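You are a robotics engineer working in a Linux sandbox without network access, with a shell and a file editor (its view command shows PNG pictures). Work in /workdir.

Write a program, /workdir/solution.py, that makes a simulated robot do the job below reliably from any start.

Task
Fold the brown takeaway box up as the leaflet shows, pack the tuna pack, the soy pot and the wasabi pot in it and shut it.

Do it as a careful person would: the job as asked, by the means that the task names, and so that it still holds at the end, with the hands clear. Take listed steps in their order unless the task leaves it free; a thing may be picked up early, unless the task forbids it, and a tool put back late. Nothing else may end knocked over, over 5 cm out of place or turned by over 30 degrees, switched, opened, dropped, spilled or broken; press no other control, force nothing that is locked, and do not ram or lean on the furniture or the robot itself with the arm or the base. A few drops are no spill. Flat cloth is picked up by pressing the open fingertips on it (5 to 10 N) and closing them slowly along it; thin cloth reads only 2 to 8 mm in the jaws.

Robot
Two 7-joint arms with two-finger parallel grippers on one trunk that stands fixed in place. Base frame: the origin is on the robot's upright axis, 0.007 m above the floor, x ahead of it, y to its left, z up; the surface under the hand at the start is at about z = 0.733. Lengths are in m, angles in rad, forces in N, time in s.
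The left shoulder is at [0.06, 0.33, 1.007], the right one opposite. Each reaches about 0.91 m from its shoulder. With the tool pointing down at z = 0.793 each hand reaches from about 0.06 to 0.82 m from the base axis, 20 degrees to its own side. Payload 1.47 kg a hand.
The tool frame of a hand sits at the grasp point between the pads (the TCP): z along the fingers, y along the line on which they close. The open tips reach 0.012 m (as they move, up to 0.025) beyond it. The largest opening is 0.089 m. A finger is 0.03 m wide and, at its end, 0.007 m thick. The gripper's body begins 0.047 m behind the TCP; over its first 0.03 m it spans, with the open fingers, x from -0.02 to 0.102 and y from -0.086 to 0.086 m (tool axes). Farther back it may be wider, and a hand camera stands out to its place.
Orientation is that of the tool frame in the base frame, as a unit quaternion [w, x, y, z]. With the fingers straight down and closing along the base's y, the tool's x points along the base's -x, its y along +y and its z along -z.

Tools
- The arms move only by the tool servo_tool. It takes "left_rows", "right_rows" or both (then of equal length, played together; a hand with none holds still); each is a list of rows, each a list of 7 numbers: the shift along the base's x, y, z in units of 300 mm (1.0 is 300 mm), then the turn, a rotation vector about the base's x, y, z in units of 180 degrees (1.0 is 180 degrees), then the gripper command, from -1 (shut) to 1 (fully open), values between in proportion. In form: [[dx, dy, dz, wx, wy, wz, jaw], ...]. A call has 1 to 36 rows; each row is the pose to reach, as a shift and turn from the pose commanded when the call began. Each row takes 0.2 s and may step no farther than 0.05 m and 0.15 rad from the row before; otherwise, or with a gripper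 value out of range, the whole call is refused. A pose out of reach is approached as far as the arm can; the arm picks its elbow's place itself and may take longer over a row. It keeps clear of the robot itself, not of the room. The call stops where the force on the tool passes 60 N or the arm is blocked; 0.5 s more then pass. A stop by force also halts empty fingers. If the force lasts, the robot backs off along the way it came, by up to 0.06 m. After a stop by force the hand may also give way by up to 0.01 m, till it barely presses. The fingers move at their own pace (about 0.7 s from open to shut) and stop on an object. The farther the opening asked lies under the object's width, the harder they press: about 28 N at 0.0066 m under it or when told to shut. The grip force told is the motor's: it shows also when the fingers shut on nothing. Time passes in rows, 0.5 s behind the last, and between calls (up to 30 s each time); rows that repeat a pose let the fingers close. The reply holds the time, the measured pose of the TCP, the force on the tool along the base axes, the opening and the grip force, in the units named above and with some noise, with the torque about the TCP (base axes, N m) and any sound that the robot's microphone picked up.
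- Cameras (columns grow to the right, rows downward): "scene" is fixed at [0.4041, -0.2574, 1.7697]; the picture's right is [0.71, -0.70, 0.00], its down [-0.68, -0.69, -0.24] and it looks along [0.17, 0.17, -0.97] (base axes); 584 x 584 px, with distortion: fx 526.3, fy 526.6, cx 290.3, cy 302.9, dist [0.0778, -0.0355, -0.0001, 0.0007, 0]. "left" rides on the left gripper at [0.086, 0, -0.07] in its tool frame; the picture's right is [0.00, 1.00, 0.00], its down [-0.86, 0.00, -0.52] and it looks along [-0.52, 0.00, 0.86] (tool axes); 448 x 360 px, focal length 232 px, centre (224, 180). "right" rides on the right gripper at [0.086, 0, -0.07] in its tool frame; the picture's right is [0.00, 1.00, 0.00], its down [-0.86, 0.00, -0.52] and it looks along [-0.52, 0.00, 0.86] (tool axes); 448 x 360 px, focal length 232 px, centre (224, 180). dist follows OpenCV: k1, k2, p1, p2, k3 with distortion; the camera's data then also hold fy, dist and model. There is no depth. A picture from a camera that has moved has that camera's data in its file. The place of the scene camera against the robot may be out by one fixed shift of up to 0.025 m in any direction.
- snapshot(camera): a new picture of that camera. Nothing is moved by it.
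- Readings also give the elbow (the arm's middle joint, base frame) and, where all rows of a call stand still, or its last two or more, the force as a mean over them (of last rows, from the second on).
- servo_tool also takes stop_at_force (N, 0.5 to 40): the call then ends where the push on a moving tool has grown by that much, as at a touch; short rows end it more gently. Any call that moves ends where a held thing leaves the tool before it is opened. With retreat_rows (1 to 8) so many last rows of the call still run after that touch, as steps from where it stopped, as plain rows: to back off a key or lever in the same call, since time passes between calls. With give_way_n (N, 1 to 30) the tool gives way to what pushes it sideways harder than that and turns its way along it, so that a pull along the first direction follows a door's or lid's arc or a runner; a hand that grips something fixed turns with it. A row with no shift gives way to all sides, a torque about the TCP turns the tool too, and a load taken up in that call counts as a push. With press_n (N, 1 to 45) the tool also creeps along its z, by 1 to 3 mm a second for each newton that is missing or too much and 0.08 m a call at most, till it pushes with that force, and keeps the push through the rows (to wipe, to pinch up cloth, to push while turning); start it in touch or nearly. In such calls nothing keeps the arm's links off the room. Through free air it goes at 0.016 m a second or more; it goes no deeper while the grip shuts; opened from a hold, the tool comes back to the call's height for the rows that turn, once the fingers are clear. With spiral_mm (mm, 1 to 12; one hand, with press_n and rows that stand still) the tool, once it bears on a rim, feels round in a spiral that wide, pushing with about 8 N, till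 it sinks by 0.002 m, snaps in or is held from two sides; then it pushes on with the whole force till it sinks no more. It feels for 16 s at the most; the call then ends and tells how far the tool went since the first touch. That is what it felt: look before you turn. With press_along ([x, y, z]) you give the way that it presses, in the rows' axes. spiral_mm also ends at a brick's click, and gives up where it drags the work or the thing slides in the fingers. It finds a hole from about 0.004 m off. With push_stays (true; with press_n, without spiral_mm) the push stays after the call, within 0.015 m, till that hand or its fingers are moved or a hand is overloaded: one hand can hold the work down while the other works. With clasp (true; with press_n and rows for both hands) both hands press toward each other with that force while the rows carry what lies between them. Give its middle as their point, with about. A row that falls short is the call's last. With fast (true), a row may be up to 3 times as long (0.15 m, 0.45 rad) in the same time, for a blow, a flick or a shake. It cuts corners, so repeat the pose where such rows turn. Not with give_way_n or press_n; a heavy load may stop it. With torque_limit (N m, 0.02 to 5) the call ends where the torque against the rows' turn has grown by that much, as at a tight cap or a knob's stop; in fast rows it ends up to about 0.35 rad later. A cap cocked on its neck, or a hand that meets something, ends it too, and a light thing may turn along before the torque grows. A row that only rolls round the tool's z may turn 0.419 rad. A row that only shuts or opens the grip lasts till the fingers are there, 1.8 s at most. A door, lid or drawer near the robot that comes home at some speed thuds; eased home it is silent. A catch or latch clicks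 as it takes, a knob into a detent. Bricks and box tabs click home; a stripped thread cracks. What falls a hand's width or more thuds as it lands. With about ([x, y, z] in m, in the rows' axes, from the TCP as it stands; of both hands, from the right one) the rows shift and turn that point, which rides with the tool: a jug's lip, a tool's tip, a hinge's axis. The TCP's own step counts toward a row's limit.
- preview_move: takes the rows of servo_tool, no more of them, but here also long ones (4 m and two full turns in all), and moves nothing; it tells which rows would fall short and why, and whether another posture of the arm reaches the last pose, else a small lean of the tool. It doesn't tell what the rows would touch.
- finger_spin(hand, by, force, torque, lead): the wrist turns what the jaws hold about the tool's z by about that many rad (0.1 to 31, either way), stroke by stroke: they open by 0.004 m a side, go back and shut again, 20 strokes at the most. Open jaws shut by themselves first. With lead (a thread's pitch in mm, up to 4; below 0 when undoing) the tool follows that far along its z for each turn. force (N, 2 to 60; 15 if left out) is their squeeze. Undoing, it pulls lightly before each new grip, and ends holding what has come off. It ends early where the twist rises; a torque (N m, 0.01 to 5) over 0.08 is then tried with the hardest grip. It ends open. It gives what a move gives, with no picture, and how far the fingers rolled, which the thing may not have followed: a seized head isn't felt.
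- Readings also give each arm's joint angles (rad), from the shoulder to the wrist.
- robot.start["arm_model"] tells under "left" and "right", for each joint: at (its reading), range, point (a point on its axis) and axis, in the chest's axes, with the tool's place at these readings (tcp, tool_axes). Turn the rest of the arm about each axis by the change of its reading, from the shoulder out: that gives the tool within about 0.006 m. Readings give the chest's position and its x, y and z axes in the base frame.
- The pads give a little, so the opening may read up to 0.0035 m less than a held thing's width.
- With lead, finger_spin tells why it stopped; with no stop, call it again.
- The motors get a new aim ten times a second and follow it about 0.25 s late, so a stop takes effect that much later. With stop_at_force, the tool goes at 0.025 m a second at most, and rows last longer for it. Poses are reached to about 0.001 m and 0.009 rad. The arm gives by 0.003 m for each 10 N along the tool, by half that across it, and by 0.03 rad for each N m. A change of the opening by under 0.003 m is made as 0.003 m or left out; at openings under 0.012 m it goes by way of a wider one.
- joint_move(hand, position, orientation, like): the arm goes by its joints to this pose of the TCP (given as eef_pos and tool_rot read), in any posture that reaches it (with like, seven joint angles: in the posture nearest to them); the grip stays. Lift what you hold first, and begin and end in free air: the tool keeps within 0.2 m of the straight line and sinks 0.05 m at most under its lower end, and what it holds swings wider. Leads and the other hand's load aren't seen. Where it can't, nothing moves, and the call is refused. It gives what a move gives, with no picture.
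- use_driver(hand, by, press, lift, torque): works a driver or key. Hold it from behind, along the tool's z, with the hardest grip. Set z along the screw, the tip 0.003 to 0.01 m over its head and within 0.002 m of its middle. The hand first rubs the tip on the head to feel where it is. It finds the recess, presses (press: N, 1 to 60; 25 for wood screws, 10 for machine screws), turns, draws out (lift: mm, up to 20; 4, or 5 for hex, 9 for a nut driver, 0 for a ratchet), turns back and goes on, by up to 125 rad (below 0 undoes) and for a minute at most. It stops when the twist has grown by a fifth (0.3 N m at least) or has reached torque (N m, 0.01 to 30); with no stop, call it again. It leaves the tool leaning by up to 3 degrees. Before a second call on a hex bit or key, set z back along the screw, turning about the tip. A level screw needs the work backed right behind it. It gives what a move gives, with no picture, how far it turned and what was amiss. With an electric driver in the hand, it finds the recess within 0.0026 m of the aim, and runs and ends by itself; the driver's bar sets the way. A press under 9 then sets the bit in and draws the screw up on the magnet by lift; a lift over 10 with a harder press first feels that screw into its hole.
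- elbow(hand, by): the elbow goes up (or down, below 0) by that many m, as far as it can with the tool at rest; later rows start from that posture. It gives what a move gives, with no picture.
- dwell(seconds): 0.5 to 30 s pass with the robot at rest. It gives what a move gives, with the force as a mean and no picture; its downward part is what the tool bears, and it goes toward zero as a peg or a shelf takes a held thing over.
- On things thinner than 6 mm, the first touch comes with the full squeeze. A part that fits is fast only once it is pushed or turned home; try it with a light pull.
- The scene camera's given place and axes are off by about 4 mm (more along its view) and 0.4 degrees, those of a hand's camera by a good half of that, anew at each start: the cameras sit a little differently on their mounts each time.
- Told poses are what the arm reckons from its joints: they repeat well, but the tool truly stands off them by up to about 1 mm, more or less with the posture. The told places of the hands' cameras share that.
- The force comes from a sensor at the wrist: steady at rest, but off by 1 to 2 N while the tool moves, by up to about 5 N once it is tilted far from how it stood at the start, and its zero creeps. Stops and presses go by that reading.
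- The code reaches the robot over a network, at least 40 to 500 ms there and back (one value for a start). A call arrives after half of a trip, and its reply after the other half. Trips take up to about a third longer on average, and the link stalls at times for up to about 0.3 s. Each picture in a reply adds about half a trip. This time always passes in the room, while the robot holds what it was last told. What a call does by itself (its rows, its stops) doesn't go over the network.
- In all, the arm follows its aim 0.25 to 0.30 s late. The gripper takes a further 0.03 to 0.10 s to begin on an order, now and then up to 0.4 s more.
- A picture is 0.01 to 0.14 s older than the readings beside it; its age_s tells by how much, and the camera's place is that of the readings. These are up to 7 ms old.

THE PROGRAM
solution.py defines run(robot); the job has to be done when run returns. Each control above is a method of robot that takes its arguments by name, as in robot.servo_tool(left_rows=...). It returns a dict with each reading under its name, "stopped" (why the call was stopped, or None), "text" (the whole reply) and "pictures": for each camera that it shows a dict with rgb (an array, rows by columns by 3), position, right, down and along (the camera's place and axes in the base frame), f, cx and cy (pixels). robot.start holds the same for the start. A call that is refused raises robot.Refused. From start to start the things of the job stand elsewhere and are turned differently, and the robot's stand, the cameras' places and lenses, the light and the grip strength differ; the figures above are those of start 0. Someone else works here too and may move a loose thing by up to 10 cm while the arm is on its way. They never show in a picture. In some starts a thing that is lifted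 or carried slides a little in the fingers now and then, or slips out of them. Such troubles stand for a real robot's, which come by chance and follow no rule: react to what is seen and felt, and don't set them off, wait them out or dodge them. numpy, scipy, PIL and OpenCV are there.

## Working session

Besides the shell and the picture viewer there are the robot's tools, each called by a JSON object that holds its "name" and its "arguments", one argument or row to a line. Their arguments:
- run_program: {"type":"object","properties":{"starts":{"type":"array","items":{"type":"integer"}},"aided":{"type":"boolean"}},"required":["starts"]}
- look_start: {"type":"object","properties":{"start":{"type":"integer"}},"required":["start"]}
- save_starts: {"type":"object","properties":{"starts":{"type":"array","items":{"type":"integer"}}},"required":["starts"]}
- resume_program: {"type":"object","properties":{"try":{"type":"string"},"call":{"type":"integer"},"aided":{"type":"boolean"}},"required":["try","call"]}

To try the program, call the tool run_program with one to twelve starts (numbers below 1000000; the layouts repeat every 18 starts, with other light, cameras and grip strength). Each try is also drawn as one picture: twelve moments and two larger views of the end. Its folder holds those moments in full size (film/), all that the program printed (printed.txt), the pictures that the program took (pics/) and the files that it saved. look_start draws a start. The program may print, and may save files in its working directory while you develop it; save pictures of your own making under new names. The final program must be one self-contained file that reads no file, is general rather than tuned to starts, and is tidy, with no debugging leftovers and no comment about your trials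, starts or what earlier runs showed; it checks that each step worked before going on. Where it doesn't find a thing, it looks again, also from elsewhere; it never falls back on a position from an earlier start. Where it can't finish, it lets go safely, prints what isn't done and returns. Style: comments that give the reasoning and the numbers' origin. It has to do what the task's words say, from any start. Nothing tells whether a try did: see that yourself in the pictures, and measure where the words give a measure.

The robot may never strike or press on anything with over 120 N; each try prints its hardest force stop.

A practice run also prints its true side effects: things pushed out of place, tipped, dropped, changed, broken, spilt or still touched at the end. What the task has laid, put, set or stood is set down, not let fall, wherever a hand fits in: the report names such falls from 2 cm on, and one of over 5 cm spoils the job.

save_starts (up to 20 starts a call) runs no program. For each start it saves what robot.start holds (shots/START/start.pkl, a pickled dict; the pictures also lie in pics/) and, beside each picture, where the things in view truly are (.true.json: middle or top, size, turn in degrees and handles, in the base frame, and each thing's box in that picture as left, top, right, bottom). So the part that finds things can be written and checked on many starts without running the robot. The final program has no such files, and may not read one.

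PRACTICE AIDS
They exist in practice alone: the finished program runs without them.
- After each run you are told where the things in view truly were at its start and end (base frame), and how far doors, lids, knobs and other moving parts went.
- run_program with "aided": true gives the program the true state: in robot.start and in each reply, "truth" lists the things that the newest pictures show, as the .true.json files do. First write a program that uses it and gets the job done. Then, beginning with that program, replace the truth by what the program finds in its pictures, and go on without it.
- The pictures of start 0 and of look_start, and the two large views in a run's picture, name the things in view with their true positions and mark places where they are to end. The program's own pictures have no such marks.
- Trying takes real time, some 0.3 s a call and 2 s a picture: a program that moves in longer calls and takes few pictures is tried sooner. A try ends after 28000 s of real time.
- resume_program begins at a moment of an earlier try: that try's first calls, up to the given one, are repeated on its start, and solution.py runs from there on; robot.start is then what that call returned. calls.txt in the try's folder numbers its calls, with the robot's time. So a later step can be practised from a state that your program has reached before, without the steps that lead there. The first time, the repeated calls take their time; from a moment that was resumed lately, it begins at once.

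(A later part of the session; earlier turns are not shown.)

View /workdir/v/rect.png

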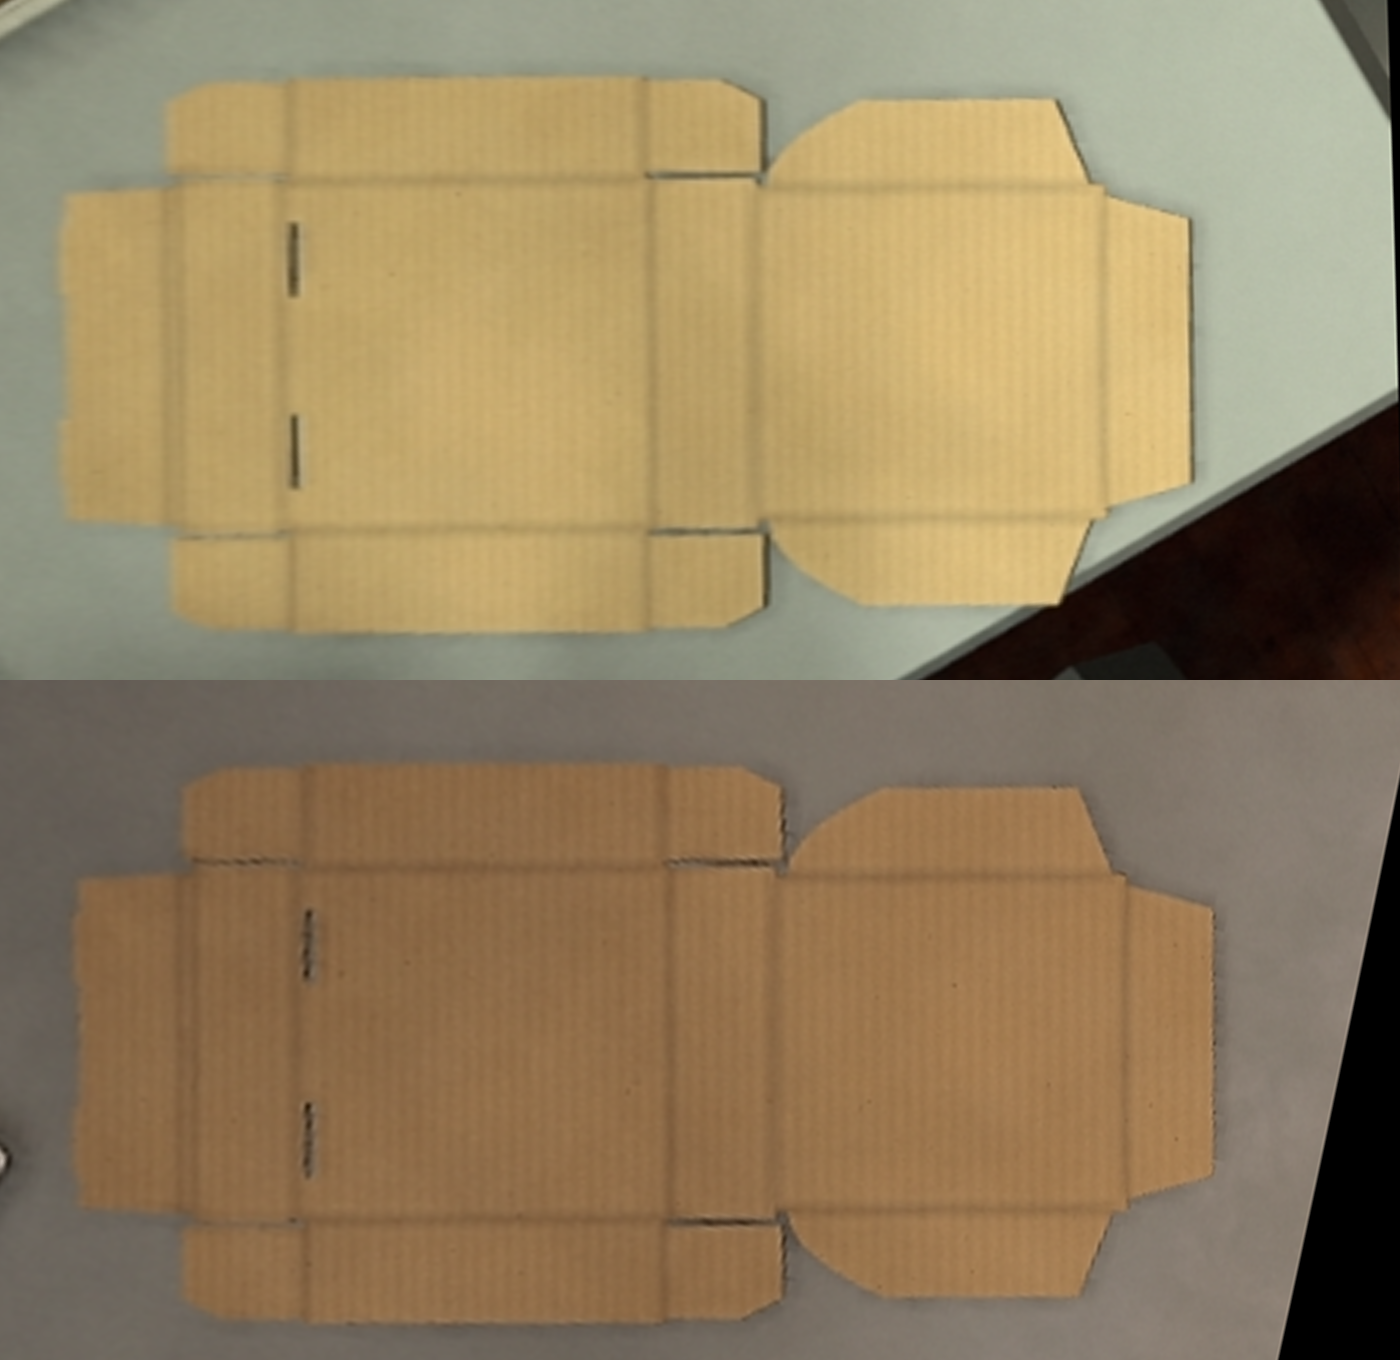

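View /workdir/runs/002_start4/pics/000_scene.png

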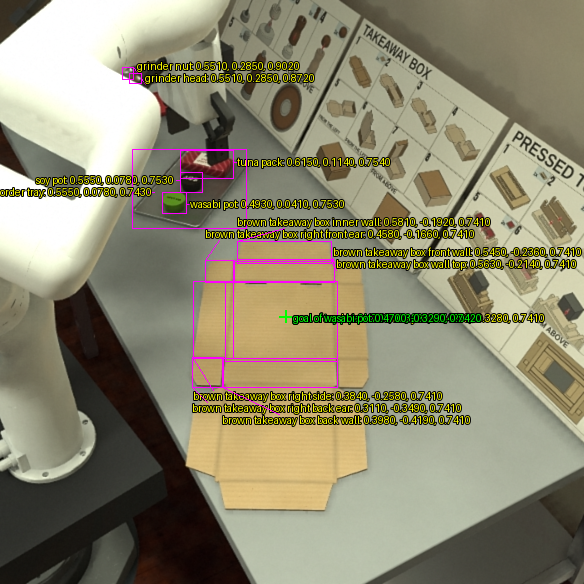

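```bash
cd /workdir; python3 -c "
import numpy,scipy,cv2,PIL;print(numpy.__version__,scipy.__version__,cv2.__version__,PIL.__version__)
try:
    import matplotlib;print('mpl')
except Exception as e: print(e)"
mkdir -p dev; cat > dev/lib.py <<'E'
import numpy as np, cv2, pickle, time
from scipy.spatial.transform import Rotation as Rot, Slerp
np.set_printoptions(precision=4, suppress=True, linewidth=170)
HANDS=('left','right')
def unit(v):
    v=np.asarray(v,float); return v/np.linalg.norm(v)
def rot(axis,deg): return Rot.from_rotvec(unit(axis)*np.radians(deg)).as_matrix()
def frame(z,x):
    z=unit(z); x=np.asarray(x,float); x=unit(x-z*(x@z)); return np.column_stack([x,np.cross(z,x),z])
def quat2R(q): return Rot.from_quat([q[1],q[2],q[3],q[0]]).as_matrix()
def R2quat(R):
    q=Rot.from_matrix(R).as_quat(); return [float(q[3]),float(q[0]),float(q[1]),float(q[2])]
X,Y,Z=np.eye(3)
DOWN=frame(-Z,-X)
def jaw(w): return float(np.clip(w/0.089*2-1,-1,1))
class Bot:
    def __init__(s,robot):
        s.r=robot; s.last=robot.start; s.T={}
        s.p={};s.R={};s.w={}
        for h in HANDS:
            s.sync(h); s.w[h]=s.last[h+'_opening'] if s.last[h+'_finger_force']<5 else 0.
        s.note(robot.start)
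    def note(s,rep):
        for t in rep.get('truth',[]) if isinstance(rep.get('truth',[]),list) else rep['truth'].get('things',[]):
            s.T[t['name'].replace('brown takeaway box ','')]=t
    def sync(s,h):
        s.p[h]=np.array(s.last[h+'_eef_pos']); s.R[h]=quat2R(s.last[h+'_tool_rot'])
    def pos(s,h): return np.array(s.last[h+'_eef_pos'])
    def ori(s,h): return quat2R(s.last[h+'_tool_rot'])
    def F(s,h): return np.array(s.last[h+'_ft_force'])
    def play(s,paths,**kw):
        n=max(len(v) for v in paths.values())
        paths={h:list(v)+[v[-1]]*(n-len(v)) for h,v in paths.items()}
        for i in range(0,n,36):
            a={}
            for h,v in paths.items():
                a[h+'_rows']=[[*map(float,(p-s.p[h])/0.3),*map(float,Rot.from_matrix(R@s.R[h].T).as_rotvec()/np.pi),jaw(w)] for p,R,w in v[i:i+36]]
            s.last=s.r.servo_tool(**a,**kw); s.note(s.last)
            for h,v in paths.items():
                s.p[h],s.R[h],s.w[h]=v[i:i+36][-1]
                if s.last['stopped'] or 'press_n' in kw or 'give_way_n' in kw: s.sync(h)
            if s.last['stopped']:
                print('   stopped:',s.last['stopped']); break
        return s.last
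    def seg(s,a,b,n):
        rv=Rot.from_matrix(b[1]@a[1].T).as_rotvec()
        return [(a[0]+(b[0]-a[0])*t,Rot.from_rotvec(rv*t).as_matrix()@a[1],a[2]+(b[2]-a[2])*t) for t in np.arange(1,n+1)/n]
    def nrows(s,a,b,step,turn):
        return max(1,int(np.ceil(max(np.linalg.norm(b[0]-a[0])/step,np.linalg.norm(Rot.from_matrix(b[1]@a[1].T).as_rotvec())/turn)-1e-9)))
    def cur(s,h): return (s.p[h],s.R[h],s.w[h])
    def go2(s,ways,step=0.04,turn=0.13,hold=0,**kw):
        cur={h:s.cur(h) for h in ways}; out={h:[] for h in ways}
        for i in range(max(len(v) for v in ways.values())):
            nx={}
            for h,v in ways.items():
                t=v[min(i,len(v)-1)]; t=tuple(t)+(None,)*(3-len(t))
                nx[h]=tuple(c if x is None else (np.asarray(x,float) if k<2 else x) for k,(c,x) in enumerate(zip(cur[h],t)))
            n=max(s.nrows(cur[h],nx[h],step,turn) for h in ways)
            for h in ways: out[h]+=s.seg(cur[h],nx[h],n)
            cur=nx
        for h in ways: out[h]+=[out[h][-1]]*hold
        return s.play(out,**kw)
    def go(s,h,p=None,R=None,w=None,**kw): return s.go2({h:[(p,R,w)]},**kw)
    def path(s,h,way,**kw): return s.go2({h:way},**kw)
    def snap(s,c):
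        r=s.r.snapshot(camera=c); s.note(r); return r['pictures'][c]
    def show(s,h,tag=''):
        print(f"{tag} t={s.last['t']:.1f} {h} pos",s.pos(h),'err',(s.pos(h)-s.p[h])*1000,'F',s.F(h),'open',s.last[h+'_opening'],s.last[h+'_finger_force'])
    def box(s):
        b=s.T['brown takeaway box']; return np.array(b['centre']),rot(Z,b['yaw'])
    def angles(s):
        b=s.T['brown takeaway box']
        print('   box',b['centre'],b['yaw'],b['tilt'],{''.join(w[0] for w in k.split()):t['now'] for k,t in s.T.items() if 'now' in t and abs(t['now'])>0.5})
E
cat > dev/e1.py <<'E'
def run(robot):
    B=Bot(robot)
    print(type(robot.start['truth']), list(B.T))
    t0=time.time()
    r=B.go2({'right':[([0.45,-0.12,0.95],DOWN,0.089)],'left':[([0.45,0.15,0.98],rot(X,-60)@frame(-Z,Y),0.089)]})
    print(r['text']); print(r.keys(), list(r['pictures']), time.time()-t0)
    B.snap('left'); B.snap('scene')
    B.go('right',R=frame(-Z,-Y)); B.snap('left')
    B.go('right',w=0,hold=4); B.snap('left')
    B.go('right',p=[0.45,0.03,0.93]); B.snap('left')
    B.go('right',w=0.045,hold=4); B.snap('left')
    B.go('right',w=0.089,hold=4); B.snap('left')
    B.go('right',R=DOWN,w=0,hold=4); B.snap('left')
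    B.go2({'left':[([0.35,0.35,1.05],DOWN,0.089)]})
    # leaflet
    B.go('right',[0.72,-0.15,0.98],rot(Y,-30)@DOWN,0.089); B.snap('right'); print(B.last['text'])
    B.go('right',[0.5,-0.02,0.85],DOWN)
    for w in [0.089,0.07,0.05,0.03,0.015,0.0]:
        B.go('right',[0.47,-0.04,0.77],DOWN,w,hold=3)
        r=B.go('right',[0.47,-0.04,0.73],step=0.002,stop_at_force=3)
        B.show('right',f'touch {w}')
    print(r['text'])
    B.go('right',[0.47,-0.04,0.85]); B.show('right')
E
cat dev/lib.py dev/e1.py > solution.py
```

```text
2.3.5 1.16.1 4.12.0 12.3.0
No module named 'matplotlib'
```

{"name": "run_program", "arguments": {
  "starts": [0],
  "aided": true
}}

```text
start 0: the program ran to its end; ended at 67 s after 32 calls; force stops 0; side effects: none; picture: runs/003_start0/film.png
truly, at the start (base frame, m): brown takeaway box middle [0.651, -0.216, 0.735], turned 171.0 degrees; tuna pack middle [0.569, 0.059, 0.747], turned -7.0 degrees; brown takeaway box inside top [0.651, -0.218, 0.736], turned 171.0 degrees; soy pot middle [0.578, 0.136, 0.747], turned -7.0 degrees; wasabi pot middle [0.587, 0.215, 0.747], turned -7.0 degrees; grinder nut middle [0.561, 0.351, 0.896], turned -85.0 degrees; grinder head middle [0.561, 0.351, 0.866], turned -85.0 degrees; grinder barrel middle [0.561, 0.351, 0.803], turned -85.0 degrees; order tray middle [0.578, 0.136, 0.737], turned -7.0 degrees; brown takeaway box right side middle [0.54, -0.199, 0.735], turned to 0.0 degrees (shut 90.0, open 0.0); grinder foot middle [0.561, 0.351, 0.815], turned -85.0 degrees; brown takeaway box right back ear middle [0.522, -0.315, 0.735], turned to 0.1 degrees (shut 90.0, open 0.0); brown takeaway box right front ear middle [0.558, -0.083, 0.735], turned to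 -0.0 degrees (shut 90.0, open 0.0); brown takeaway box right lid wing middle [0.515, -0.431, 0.735], turned to 0.0 degrees (shut 90.0, open 0.0); worn burr middle [0.471, 0.469, 0.746], turned -85.0 degrees; brown takeaway box back wall middle [0.633, -0.332, 0.735], turned to 0.0 degrees (shut 90.0, open 0.0)
truly, at the end (base frame, m): brown takeaway box middle [0.651, -0.216, 0.735], turned 171.0 degrees; tuna pack middle [0.569, 0.059, 0.747], turned -7.0 degrees; brown takeaway box inside top [0.651, -0.218, 0.736], turned 171.0 degrees; soy pot middle [0.578, 0.136, 0.747], turned -7.0 degrees; wasabi pot middle [0.587, 0.215, 0.747], turned -7.0 degrees; brown takeaway box right front ear middle [0.558, -0.083, 0.735], turned to -0.0 degrees (shut 90.0, open 0.0); brown takeaway box right side middle [0.54, -0.199, 0.735], turned to 0.0 degrees (shut 90.0, open 0.0); order tray middle [0.578, 0.136, 0.737], turned -7.0 degrees; brown takeaway box wall top middle [0.673, -0.072, 0.735], turned to 0.0 degrees (shut 90.0, open 0.0); brown takeaway box inner wall middle [0.678, -0.044, 0.735], turned to 0.0 degrees (shut 90.0, open 0.0); brown takeaway box front wall middle [0.669, -0.1, 0.735], turned to 0.1 degrees (shut 90.0, open 0.0); grinder nut middle [0.561, 0.351, 0.896], turned -85.0 degrees; grinder head middle [0.561, 0.351, 0.866], turned -85.0 degrees; brown takeaway box right back ear middle [0.522, -0.315, 0.735], turned to 0.1 degrees (shut 90.0, open 0.0); brown takeaway box left front ear middle [0.78, -0.117, 0.735], turned to -0.0 degrees (shut 90.0, open 0.0); grinder barrel middle [0.561, 0.351, 0.803], turned -85.0 degrees
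truly, parts that move: brown takeaway box right side turns from 90 (shut) to 0 (open) degrees: 0 at the start, 0 to 0 on the way, 0 at the end; brown takeaway box right back ear turns from 90 (shut) to 0 (open) degrees: 0.1 at the start, 0.1 to 0.1 on the way, 0.1 at the end; brown takeaway box right front ear turns from 90 (shut) to 0 (open) degrees: -0 at the start, -0 to -0 on the way, -0 at the end; brown takeaway box right lid wing turns from 90 (shut) to 0 (open) degrees: 0 at the start, 0 to 0 on the way, 0 at the end; brown takeaway box back wall turns from 90 (shut) to 0 (open) degrees: 0 at the start, 0 to 0 on the way, 0 at the end; brown takeaway box front wall turns from 90 (shut) to 0 (open) degrees: 0.1 at the start, 0.1 to 0.1 on the way, 0.1 at the end; brown takeaway box wall top turns from 90 (shut) to 0 (open) degrees: 0 at the start, 0 to 0 on the way, 0 at the end; brown takeaway box inner wall turns from 90 (shut) to 0 (open) degrees: 0 at the start, 0 to 0 on the way, 0 at the end
5.411, -1.047]
chest position: [-0.0, -0.0001, 1.0071]
chest axes: [[1.0, 0.0, 0.0], [0.0, 1.0, 0.0], [0.0, 0.0, 1.0]]
touch 0.089 t=39.2 right pos [ 0.4629 -0.0581  0.754 ] err [ -7.1 -18.1  24. ] F [0.1 0.3 0. ] open 0.0887 0.1
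touch 0.07 t=45.6 right pos [ 0.4628 -0.0577  0.7542] err [ -7.2 -17.7  24.2] F [ 0.1  0.3 -0.2] open 0.07 0.0
   stopped: stopped in row 20 (right hand): the force on the tool changed by as much as was asked; the commanded pose now lies on the row's line, as far along as the tool got
touch 0.05 t=52.4 right pos [ 0.4628 -0.0579  0.7562] err [0. 0. 0.] F [-0.3  0.3  0.4] open 0.05 0.1
   stopped: stopped in row 9 (right hand): the force on the tool changed by as much as was asked; the commanded pose now lies on the row's line, as far along as the tool got
touch 0.03 t=56.8 right pos [ 0.4695 -0.0396  0.7583] err [0. 0. 0.] F [-0.2  0.2  0.3] open 0.0299 0.1
   stopped: stopped in row 8 (right hand): the force on the tool changed by as much as was asked; the commanded pose now lies on the row's line, as far along as the tool got
touch 0.015 t=60.8 right pos [ 0.4704 -0.0399  0.7585] err [0. 0. 0.] F [0.  0.  0.2] open 0.0148 0.2
   stopped: stopped in row 9 (right hand): the force on the tool changed by as much as was asked; the commanded pose now lies on the row's line, as far along as the tool got
touch 0.0 t=65.1 right pos [ 0.4702 -0.0407  0.7575] err [0. 0. 0.] F [-0.1 -0.1  0.5] open 0.0 23.0
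t: 65.1
left_eef_pos: [0.3437, 0.3543, 1.0672]
left_tool_rot: [-0.114, -0.198, 0.967, 0.114]
left_ft_force: [-0.2, -0.4, -0.1]
left_ft_torque: [0.05, -0.02, 0.01]
left_opening: 0.0887
left_finger_force: 0.1
left_joint angles: [1.546, -0.983, -0.878, 2.066, -0.641, 2.093, -1.929]
left_elbow: [0.0951, 0.556, 1.1981]
right_eef_pos: [0.4702, -0.0407, 0.7575]
right_tool_rot: [0.0, -0.001, 1.0, 0.0]
right_ft_force: [-0.1, -0.1, 0.5]
right_ft_torque: [-0.03, 0.01, -0.02]
right_opening: 0.0
right_finger_force: 23.0
right_joint angles: [2.573, -1.663, -1.525, 2.002, -1.635, 1.649, -1.716]
right_elbow: [0.334, -0.4431, 0.982]
right joints allow a turn about the tool's z of: [4.712, -1.222]
chest position: [-0.0, -0.0001, 1.0071]
chest axes: [[1.0, 0.0, 0.0], [0.0, 1.0, 0.0], [0.0, 0.0, 1.0]]
stopped in row 9 (right hand): the force on the tool changed by as much as was asked; the commanded pose now lies on the row's line, as far along as the tool got
 t=66.6 right pos [ 0.4699 -0.0404  0.8495] err [-0.1 -0.4 -0.5] F [ 0.3  0.3 -0.2] open 0.0 22.4
```

```bash
cd /workdir; ls runs/003_start0 runs/003_start0/*/; cat runs/003_start0/printed.txt | head -70; cat runs/003_start0/calls.txt | cut -c1-200
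```

```text
runs/003_start0:
calls.txt
film
film.png
pics
printed.txt
solution.py

runs/003_start0/film/:
00_0s.png
01_4s.png
02_10s.png
03_18s.png
04_27s.png
05_32s.png
06_39s.png
07_46s.png
08_52s.png
09_58s.png
10_65s.png
11_67s.png

runs/003_start0/pics/:
000_left.json
000_left.png
000_right.json
000_right.png
000_scene.json
000_scene.png
002_left.json
002_left.png
003_scene.json
003_scene.png
005_left.json
005_left.png
008_left.json
008_left.png
010_left.json
010_left.png
012_left.json
012_left.png
015_left.json
015_left.png
017_left.json
017_left.png
021_right.json
021_right.png
<class 'list'> ['brown takeaway box', 'tuna pack', 'inside', 'soy pot', 'wasabi pot', 'grinder nut', 'grinder head', 'grinder barrel', 'order tray', 'right side', 'grinder foot', 'right back ear', 'right front ear', 'right lid wing', 'worn burr', 'back wall']
t: 3.2
left_eef_pos: [0.4437, 0.1541, 0.9968]
left_tool_rot: [0.274, 0.47, 0.793, -0.273]
left_ft_force: [0.4, -0.2, 0.2]
left_ft_torque: [0.04, 0.04, -0.02]
left_opening: 0.0887
left_finger_force: 0.0
left_joint angles: [1.878, -2.019, -1.07, 2.464, -1.339, 1.445, -3.058]
left_elbow: [0.1871, 0.578, 0.903]
left hand out of reach, approached as far as the arm can: row 12 (row 12: joint 2, 7 at its end (1 is at the shoulder); short by 0.006 m and 0.157 rad)
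right_eef_pos: [0.4429, -0.1381, 0.9745]
right_tool_rot: [0.0, 0.0, 1.0, -0.001]
right_ft_force: [-0.2, -0.1, -0.1]
right_ft_torque: [0.01, -0.02, 0.0]
right_opening: 0.0887
right_finger_force: 0.1
right_joint angles: [1.82, -0.459, -1.197, 2.15, -0.457, 1.208, -2.306]
right_elbow: [0.135, -0.4271, 1.2779]
left joints allow a turn about the tool's z of: [0.0, -6.283]
right joints allow a turn about the tool's z of: [5.585, -1.222]
chest position: [-0.0, -0.0001, 1.0071]
chest axes: [[1.0, -0.0001, 0.0], [0.0001, 1.0, 0.0], [0.0, 0.0, 1.0]]
dict_keys(['stopped', 'text', 't', 'left_eef_pos', 'left_tool_rot', 'left_ft_force', 'left_ft_torque', 'left_opening', 'left_finger_force', 'left_joint angles', 'left_elbow', 'left hand out of reach, approached as far as the arm can', 'right_eef_pos', 'right_tool_rot', 'right_ft_force', 'right_ft_torque', 'right_opening', 'right_finger_force', 'right_joint angles', 'right_elbow', "left joints allow a turn about the tool's z of", "right joints allow a turn about the tool's z of", 'chest position', 'chest axes', 'truth', 'pictures']) [] 2.0243642330169678
t: 29.4
left_eef_pos: [0.3437, 0.3543, 1.0671]
left_tool_rot: [-0.114, -0.198, 0.967, 0.114]
left_ft_force: [-0.2, -0.3, -0.2]
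left_ft_torque: [0.05, -0.01, -0.01]
left_opening: 0.0887
left_finger_force: 0.1
left_joint angles: [1.548, -0.983, -0.878, 2.066, -0.641, 2.093, -1.929]
left_elbow: [0.095, 0.5561, 1.1971]
right_eef_pos: [0.7127, -0.1682, 1.0046]
right_tool_rot: [0.256, 0.082, 0.963, 0.021]
right_ft_force: [-0.3, 0.5, -0.4]
right_ft_torque: [-0.05, -0.07, -0.04]
right_opening: 0.0887
right_finger_force: 0.1
right_joint angles: [2.559, -1.545, -1.105, 1.611, -1.97, 1.738, -2.07]
right_elbow: [0.3297, -0.4521, 1.039]
right joints allow a turn about the tool's z of: [5.411, -1.047]
chest position: [-0.0, -0.0001, 1.0071]
chest axes: [[1.0, 0.0, 0.0], [0.0, 1.0, 0.0], [0.0, 0.0, 1.0]]
touch 0.089 t=39.2 right pos [ 0.4629 -0.0581  0.754 ] err [ -7.1 -18.1  24. ] F [0.1 0.3 0. ] open 0.0887 0.1
touch 0.07 t=45.6 right pos [ 0.4628 -0.0577  0.7542] err [ -7.2 -17.7  24.2] F [ 0.1  0.3 -0.2] open 0.07 0.0
   stopped: stopped in row 20 (right hand): the force on the tool changed by as much as was asked; the commanded pose now lies on the row's line, as far along as the tool got
touch 0.05 t=52.4 right pos [ 0.4628 -0.0579  0.7562] err [0. 0. 0.] F [-0.3  0.3  0.4] open 0.05 0.1
   stopped: stopped in row 9 (right hand): the force on the tool changed by as much as was asked; the commanded pose now lies on the row's line, as far along as the tool got
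touch 0.03 t=56.8 right pos [ 0.4695 -0.0396  0.7583] err [0. 0. 0.] F [-0.2  0.2  0.3] open 0.0299 0.1
   stopped: stopped in row 8 (right hand): the force on the tool changed by as much as was asked; the commanded pose now lies on the row's line, as far along as the tool got
touch 0.015 t=60.8 right pos [ 0.4704 -0.0399  0.7585] err [0. 0. 0.] F [0.  0.  0.2] open 0.0148 0.2
   stopped: stopped in row 9 (right hand): the force on the tool changed by as much as was asked; the commanded pose now lies on the row's line, as far along as the tool got
touch 0.0 t=65.1 right pos [ 0.4702 -0.0407  0.7575] err [0. 0. 0.] F [-0.1 -0.1  0.5] open 0.0 23.0
t: 65.1
left_eef_pos: [0.3437, 0.3543, 1.0672]
left_tool_rot: [-0.114, -0.198, 0.967, 0.114]
left_ft_force: [-0.2, -0.4, -0.1]
left_ft_torque: [0.05, -0.02, 0.01]
left_opening: 0.0887
left_finger_force: 0.1
left_joint angles: [1.546, -0.983, -0.878, 2.066, -0.641, 2.093, -1.929]
left_elbow: [0.0951, 0.556, 1.1981]
right_eef_pos: [0.4702, -0.0407, 0.7575]
right_tool_rot: [0.0, -0.001, 1.0, 0.0]
right_ft_force: [-0.1, -0.1, 0.5]
right_ft_torque: [-0.03, 0.01, -0.02]
right_opening: 0.0
right_finger_force: 23.0
right_joint angles: [2.573, -1.663, -1.525, 2.002, -1.635, 1.649, -1.716]
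1 3.2 s servo_tool
2 3.6 s snapshot
3 4.0 s snapshot
4 7.6 s servo_tool
5 7.9 s snapshot
6 10.5 s servo_tool
7 10.7 s snapshot
8 12.5 s servo_tool
9 12.8 s snapshot
10 15.2 s servo_tool
11 15.4 s snapshot
12 17.8 s servo_tool
13 18.1 s snapshot
14 22.5 s servo_tool
15 22.8 s snapshot
16 26.8 s servo_tool
17 29.4 s servo_tool
18 29.7 s snapshot
19 32.3 s servo_tool
20 34.4 s servo_tool
21 39.2 s servo_tool
22 40.8 s servo_tool
23 45.6 s servo_tool
24 47.3 s servo_tool
25 52.4 s servo_tool
26 54.2 s servo_tool
27 56.8 s servo_tool
28 58.4 s servo_tool
29 60.8 s servo_tool
30 62.5 s servo_tool
31 65.1 s servo_tool
32 66.6 s servo_tool
```

View /workdir/runs/003_start0/film.png

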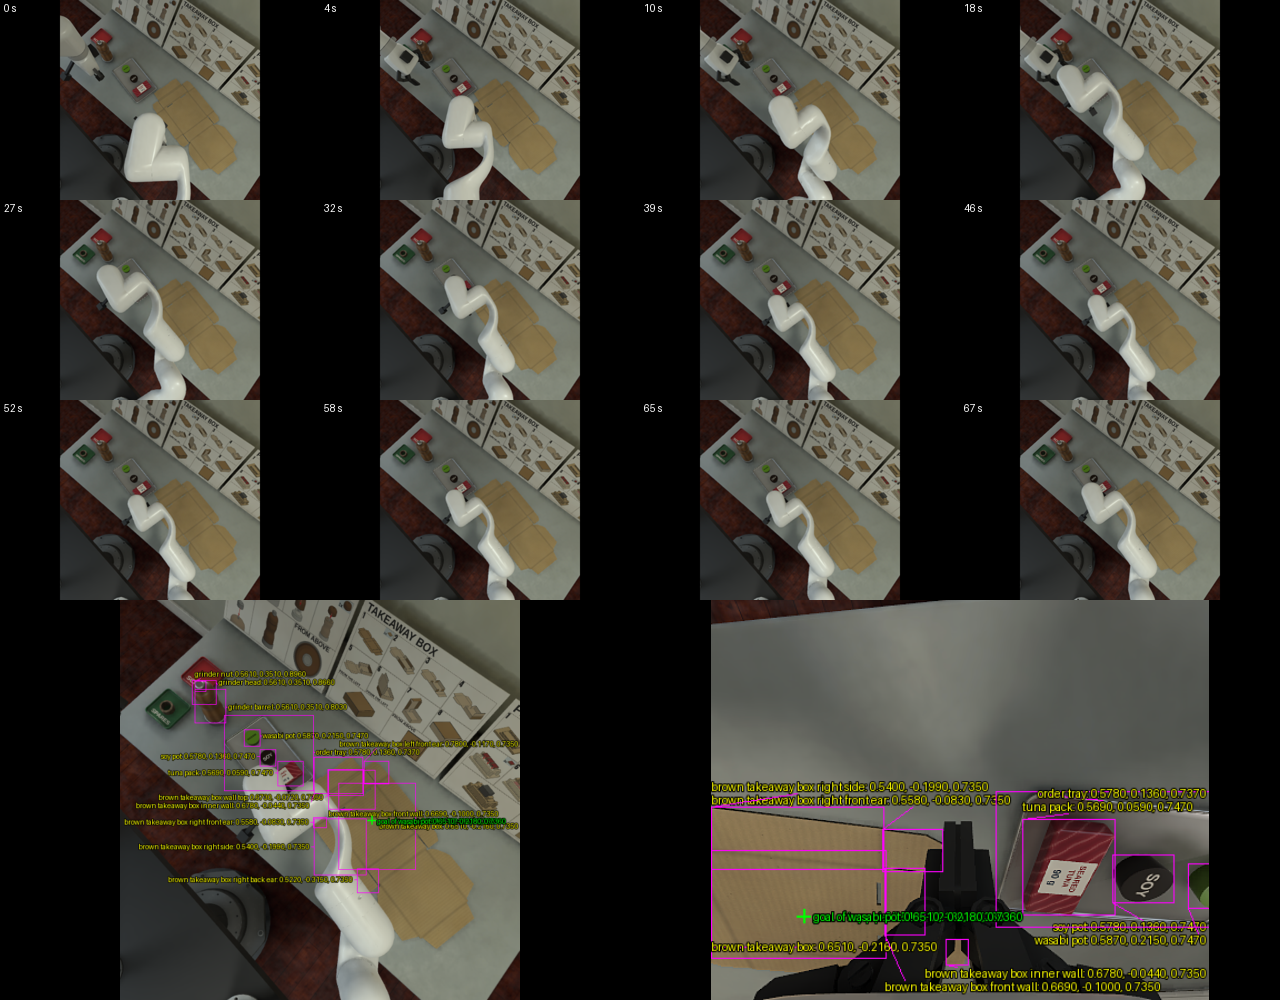

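```bash
cd /workdir; cat > mont.py <<'E'
import sys,glob
from PIL import Image,ImageDraw
out,cols,scale=sys.argv[1],int(sys.argv[2]),float(sys.argv[3]); fs=sys.argv[4:]
ims=[Image.open(f).convert('RGB') for f in fs]
ims=[i.resize((int(i.width*scale),int(i.height*scale)),Image.LANCZOS) for i in ims]
w=max(i.width for i in ims);h=max(i.height for i in ims)
W=Image.new('RGB',(w*cols,h*((len(ims)+cols-1)//cols)))
for k,(i,f) in enumerate(zip(ims,fs)):
    i=i.point(lambda v:int(255*(v/255)**0.75))
    ImageDraw.Draw(i).text((3,3),'/'.join(f.split('/')[-3::2]),fill=(255,255,0))
    W.paste(i,((k%cols)*w,(k//cols)*h))
W.save(out)
E
python3 mont.py v/m.png 3 1.3 runs/003_start0/pics/0{02,05,08,10,12,15,17}_left.png runs/003_start0/pics/021_right.png
```

```text
(no output)
```

View /workdir/v/m.png

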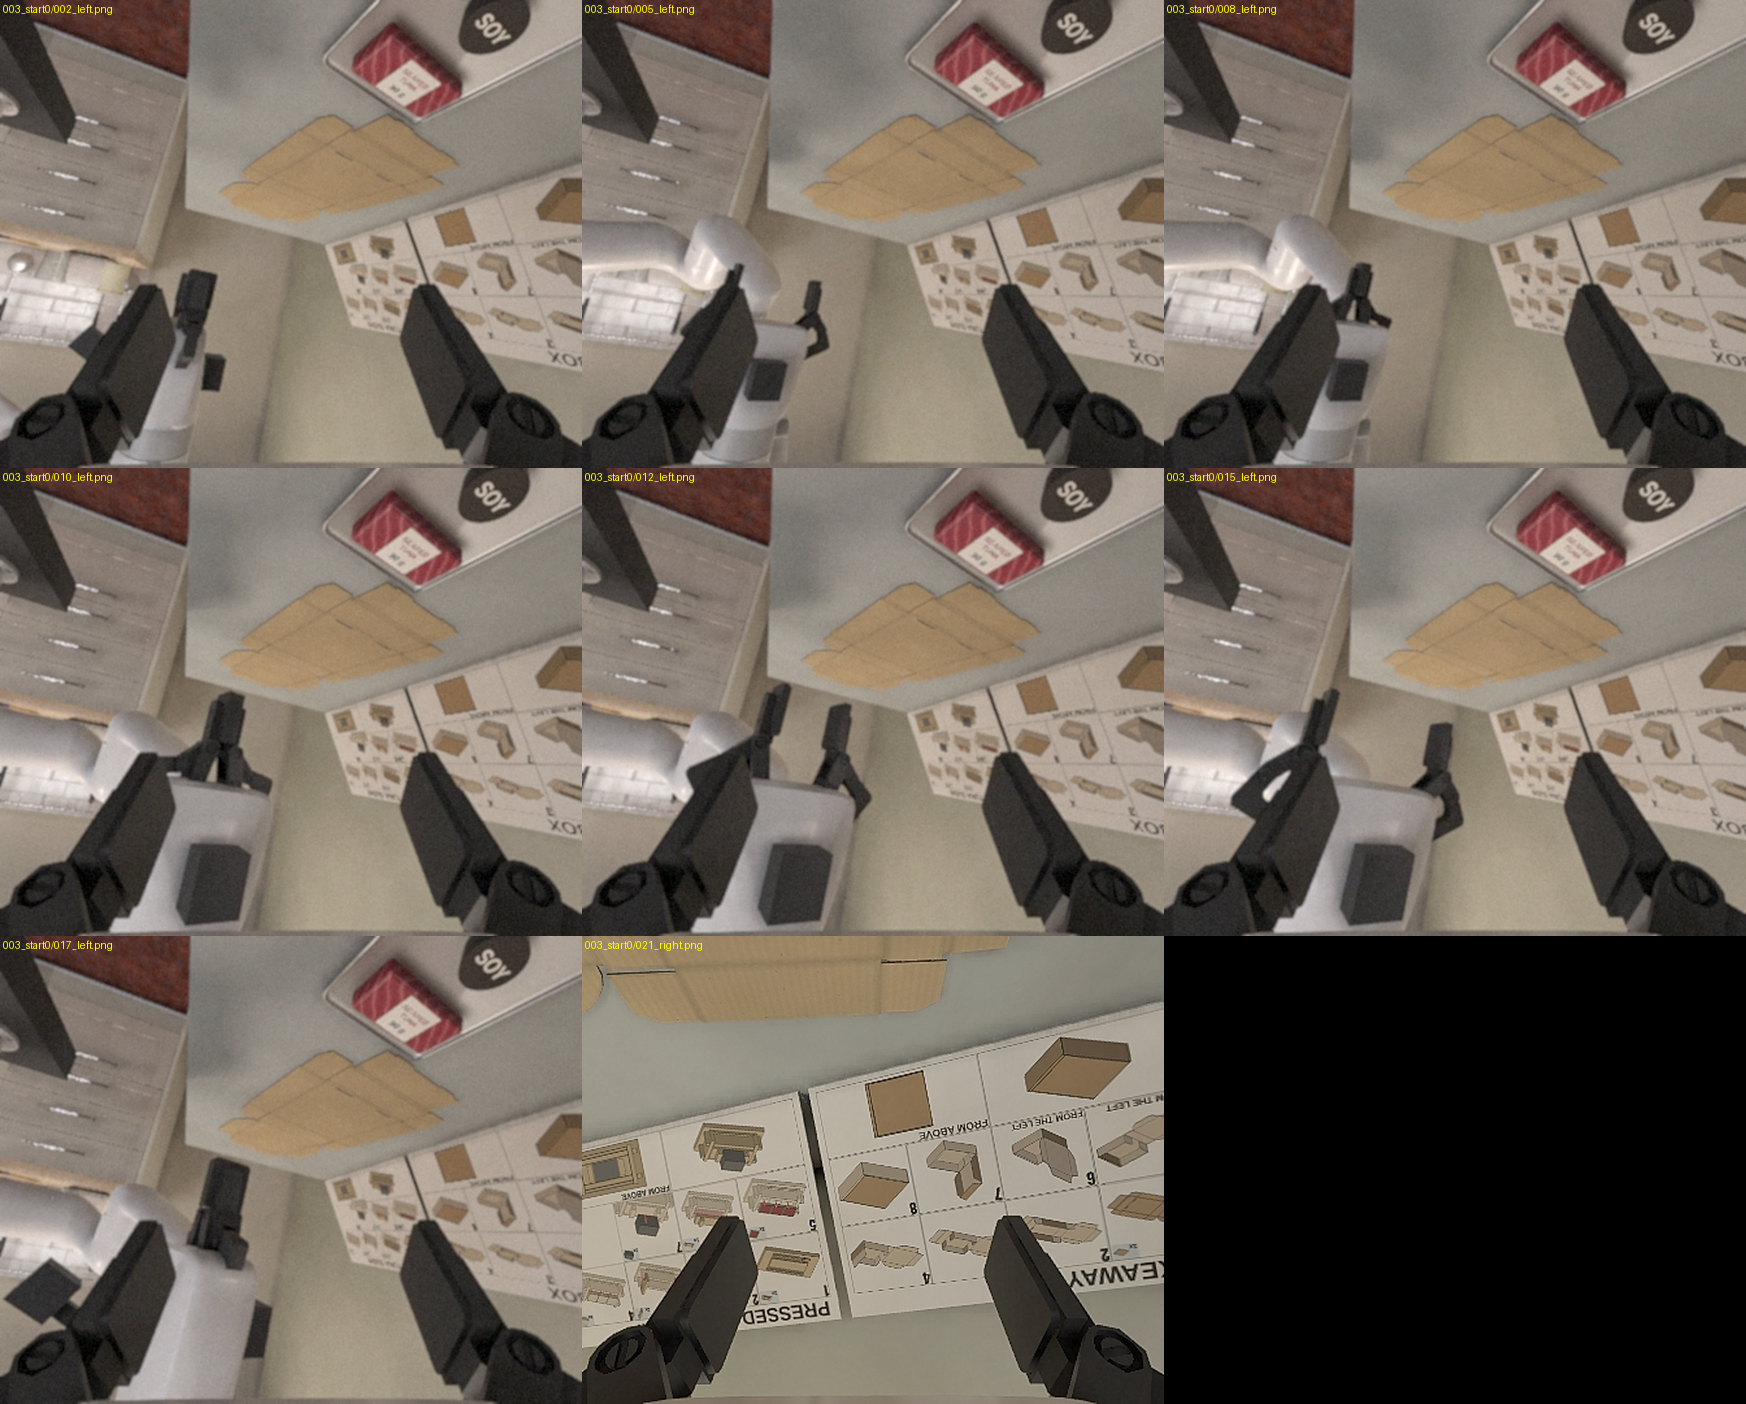

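```bash
cd /workdir; python3 - <<'E'
s=open('dev/lib.py').read()
s=s.replace("""                if s.last['stopped'] or 'press_n' in kw or 'give_way_n' in kw: s.sync(h)
            if s.last['stopped']:
                print('   stopped:',s.last['stopped']); break""","""            odd=[l for l in s.last['text'].split('\\n') if not l.startswith(('t:','left_','right_','chest','left joints allow','right joints allow'))]
            short=any('out of reach' in l for l in odd)
            for h in paths:
                if s.last['stopped'] or short or 'press_n' in kw or 'give_way_n' in kw: s.sync(h)
            if odd: print('   !',[l[:230] for l in odd])
            if s.last['stopped'] or short: break""")
s+='''
def tip(w): return 0.012+np.sqrt(0.055**2-(w/2-0.009)**2)-0.042
def at(P,R,w=0.,off=(0,0,0)):
    """pose that puts the point off (from the middle of the tips, tool axes) at P"""
    return (np.asarray(P,float)-R@(np.asarray(off,float)+[0,0,tip(w)]),R,w)
'''
open('dev/lib.py','w').write(s)
E
cat > dev/e2.py <<'E'
def run(robot):
    B=Bot(robot)
    c,Rb=B.box(); z0=B.T['brown takeaway box']['foot_top_z'][0]
    def W(x,y,z): return np.array([c[0],c[1],z0])+Rb@[x,y,z]
    bx,by=Rb[:,0],Rb[:,1]
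    RL=rot(bx,35)@frame(-Z,bx); print(RL[:,2])
    RR=frame(-Z,bx)
    B.go2({'left':[at(W(-0.03,-0.06,0.04),RL)],'right':[at(W(0.165,0.05,0.02),RR)]},hold=2)
    B.show('left');B.show('right')
    B.go('right',B.p['right']-0.03*Z,step=0.001,stop_at_force=2); B.show('right','table')
    z0=B.pos('right')[2]-tip(0); print('z0',z0)
    B.go('left',B.p['left']-0.045*Z,step=0.002,stop_at_force=2); B.show('left','base')
    for i in range(4):
        B.go('left',B.p['left']-0.001*Z,hold=2); B.show('left','press')
    B.go('right',*at(W(0.165,0.05,0.0008),RR),hold=2); B.show('right')
    B.go('right',*at(W(0.145,0.05,0.0008),RR),step=0.001,stop_at_force=1.5); B.show('right','edge')
    e=Rb.T@(B.pos('right')-W(0,0,0)); print('edge',e[0]-0.015)
    r=0.0515; hx=e[0]-0.015-r
    def arc(a,rr): return at(W(hx+rr*np.cos(np.radians(a)),0.05,0.0008+r*np.sin(np.radians(a))),RR,off=(-0.015,0,0))
    for d in [0.0005,0.001]:
        B.go('right',*arc(0,r-d),hold=2); B.show('right','preload'); B.show('left')
    B.snap('right')
    for a in [5,10,20,30]:
        B.go('right',*arc(a,r-0.001),step=0.002,hold=2); B.show('right',f'arc {a}'); B.angles()
    B.snap('right');B.angles()
    for a in [30,45,60,75,90]:
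        B.go('right',*arc(a,r-0.01),step=0.003,hold=2); B.show('right',f'arc {a}'); B.angles()
        p=B.p['right']
        B.go('right',p+0.04*bx,step=0.01,hold=2); B.show('right','free'); B.snap('right'); B.angles()
        B.go('right',*arc(B.T['right side']['now']-8,r-0.01),step=0.005)
    B.snap('scene')
    robot.dwell(seconds=20); B.snap('right');B.angles()
E
cat dev/lib.py dev/e2.py > solution.py
```

```text
(no output)
```

{"name": "run_program", "arguments": {
  "starts": [1],
  "aided": true
}}

```text
start 1: the program ran to its end; ended at 108 s after 40 calls; force stops 0; side effects: takeaway is still touched; picture: runs/004_start1/film.png
truly, at the start (base frame, m): brown takeaway box middle [0.523, -0.13, 0.746], turned 177.0 degrees; tuna pack middle [0.501, 0.191, 0.758], turned 39.0 degrees; brown takeaway box inside top [0.523, -0.132, 0.747], turned 177.0 degrees; soy pot middle [0.457, 0.244, 0.759], turned 39.0 degrees; wasabi pot middle [0.412, 0.3, 0.759], turned 39.0 degrees; grinder nut middle [0.415, 0.442, 0.911], turned -87.0 degrees; grinder head middle [0.415, 0.442, 0.88], turned -87.0 degrees; brown takeaway box right side middle [0.411, -0.125, 0.746], turned to 0.0 degrees (shut 90.0, open 0.0); grinder barrel middle [0.415, 0.442, 0.816], turned -87.0 degrees; brown takeaway box right back ear middle [0.406, -0.241, 0.746], turned to 0.1 degrees (shut 90.0, open 0.0); brown takeaway box back wall middle [0.518, -0.247, 0.746], turned to 0.0 degrees (shut 90.0, open 0.0); brown takeaway box right front ear middle [0.417, -0.007, 0.746], turned to -0.0 degrees (shut 90.0, open 0.0); order tray middle [0.457, 0.244, 0.748], turned 39.0 degrees; brown takeaway box front wall middle [0.529, -0.013, 0.746], turned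 to 0.1 degrees (shut 90.0, open 0.0); grinder foot middle [0.415, 0.442, 0.828], turned -87.0 degrees; brown takeaway box wall top middle [0.531, 0.016, 0.746], turned to 0.0 degrees (shut 90.0, open 0.0)
truly, at the end (base frame, m): brown takeaway box middle [0.539, -0.132, 0.746], turned 179.0 degrees; tuna pack middle [0.501, 0.191, 0.758], turned 39.0 degrees; brown takeaway box inside top [0.539, -0.133, 0.747], turned 179.0 degrees; soy pot middle [0.457, 0.244, 0.759], turned 39.0 degrees; wasabi pot middle [0.412, 0.3, 0.759], turned 39.0 degrees; brown takeaway box front wall middle [0.54, -0.014, 0.746], turned to 0.1 degrees (shut 90.0, open 0.0); brown takeaway box right side middle [0.427, -0.131, 0.746], turned to -0.0 degrees (shut 90.0, open 0.0); brown takeaway box wall top middle [0.541, 0.014, 0.746], turned to -0.0 degrees (shut 90.0, open 0.0); brown takeaway box right back ear middle [0.426, -0.247, 0.746], turned to 0.0 degrees (shut 90.0, open 0.0); brown takeaway box inner wall middle [0.541, 0.043, 0.746], turned to -0.0 degrees (shut 90.0, open 0.0); brown takeaway box left front ear middle [0.652, -0.015, 0.746], turned to 0.0 degrees (shut 90.0, open 0.0); brown takeaway box left side middle [0.652, -0.133, 0.746], turned to 0.0 degrees (shut 90.0, open 0.0); brown takeaway box right front ear middle [0.428, -0.013, 0.746], turned to 0.0 degrees (shut 90.0, open 0.0); brown takeaway box back wall middle [0.538, -0.249, 0.746], turned to -0.0 degrees (shut 90.0, open 0.0); brown takeaway box right lid wing middle [0.435, -0.363, 0.746], turned to 0.0 degrees (shut 90.0, open 0.0); brown takeaway box left back ear middle [0.65, -0.25, 0.746], turned to 0.0 degrees (shut 90.0, open 0.0)
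truly, parts that move: brown takeaway box right side turns from 90 (shut) to 0 (open) degrees: 0 at the start, 0 to 0 on the way, -0 at the end; brown takeaway box right back ear turns from 90 (shut) to 0 (open) degrees: 0.1 at the start, 0 to 0.1 on the way, 0 at the end; brown takeaway box back wall turns from 90 (shut) to 0 (open) degrees: 0 at the start, 0 to 0 on the way, -0 at the end; brown takeaway box right front ear turns from 90 (shut) to 0 (open) degrees: -0 at the start, -0 to -0 on the way, 0 at the end; brown takeaway box front wall turns from 90 (shut) to 0 (open) degrees: 0.1 at the start, 0.1 to 0.1 on the way, 0.1 at the end; brown takeaway box wall top turns from 90 (shut) to 0 (open) degrees: 0 at the start, 0 to 0 on the way, -0 at the end; brown takeaway box left front ear turns from 90 (shut) to 0 (open) degrees: -0 at the start, -0 to -0 on the way, 0 at the end; brown takeaway box inner wall turns from 90 (shut) to 0 (open) degrees: 0 at the start, 0 to 0 on the way, -0 at the end
ft pos [ 0.5566 -0.0576  0.7691] err [0.5 0.1 4. ] F [0.5 0.3 3.9] open 0.0 21.8
preload t=27.3 right pos [ 0.3699 -0.1719  0.7698] err [-0.5081  0.1716 -0.1   ] F [ 0.   0.1 -0.1] open 0.0 22.7
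 t=27.3 left pos [ 0.5566 -0.0576  0.7691] err [0.5 0.1 4. ] F [0.6 0.3 3.8] open 0.0 22.3
arc 5 t=29.5 right pos [ 0.3703 -0.1721  0.7749] err [-0.3    -0.0183  0.5115] F [-0.1  0.1 -0.1] open 0.0 22.7
   box [0.525, -0.13, 0.746] 178.0 0 {}
arc 10 t=31.4 right pos [ 0.3711 -0.1717  0.7788] err [-0.0743  0.4118 -0.0429] F [-0.1  0.  -0.1] open 0.0 22.9
   box [0.525, -0.13, 0.746] 178.0 0 {}
arc 20 t=33.6 right pos [ 0.3732 -0.1716  0.7877] err [-0.2494  0.631   0.186 ] F [-0.2  0.  -0.2] open 0.0 22.2
   box [0.525, -0.13, 0.746] 178.0 0 {}
arc 30 t=35.8 right pos [ 0.3769 -0.1716  0.7956] err [-0.2645  0.8257 -0.05  ] F [ 0.  -0.1 -0.3] open 0.0 22.6
   box [0.525, -0.13, 0.746] 178.0 0 {}
   box [0.525, -0.13, 0.746] 178.0 0 {}
arc 30 t=38.0 right pos [ 0.385  -0.172   0.7956] err [ 0.0519  0.8336 -0.05  ] F [-0.4  0.1  0. ] open 0.0 22.5
   box [0.525, -0.13, 0.746] 178.0 0 {}
free t=40.0 right pos [ 0.3457 -0.1707  0.7957] err [0.6971 0.0402 0.05  ] F [ 0.   0.  -0.1] open 0.0 22.4
   box [0.525, -0.13, 0.746] 178.0 0 {}
arc 45 t=47.7 right pos [ 0.3916 -0.1728  0.8063] err [ 0.0658  0.3788 -0.016 ] F [-0.2 -0.1 -0.3] open 0.0 22.2
   box [0.535, -0.131, 0.746] 179.0 0 {}
free t=49.7 right pos [ 0.3517 -0.1709  0.806 ] err [ 0.111   0.1853 -0.316 ] F [ 0.   0.1 -0.1] open 0.0 22.6
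   box [0.535, -0.131, 0.746] 179.0 0 {}
arc 60 t=58.2 right pos [ 0.4005 -0.1731  0.8143] err [ 0.3827  0.5286 -0.2003] F [-0.1  0.  -0.1] open 0.0 22.5
   box [0.536, -0.131, 0.746] 179.0 0 {}
free t=60.2 right pos [ 0.3601 -0.1709  0.8146] err [-0.0721  0.6352  0.0997] F [0.1 0.  0. ] open 0.0 22.2
   box [0.536, -0.131, 0.746] 179.0 0 {}
arc 75 t=69.4 right pos [ 0.4099 -0.1735  0.8198] err [-0.2126  0.6524  0.1548] F [-0.1  0.1 -0.2] open 0.0 23.0
   box [0.537, -0.132, 0.746] 179.0 0 {}
free t=71.4 right pos [ 0.37   -0.1718  0.8198] err [-0.1674  0.259   0.1548] F [ 0.   0.1 -0.1] open 0.0 22.5
   box [0.537, -0.132, 0.746] 179.0 0 {}
arc 90 t=80.9 right pos [ 0.4207 -0.1742  0.8216] err [-0.1389  0.5146  0.2   ] F [-0.1  0.  -0.2] open 0.0 22.5
   box [0.539, -0.132, 0.746] 179.0 0 {}
free t=82.9 right pos [ 0.3811 -0.1721  0.8213] err [ 0.2063  0.5211 -0.1   ] F [ 0.  -0.1 -0.2] open 0.0 22.1
   box [0.539, -0.132, 0.746] 179.0 0 {}
   box [0.539, -0.132, 0.746] 179.0 0 {}
```

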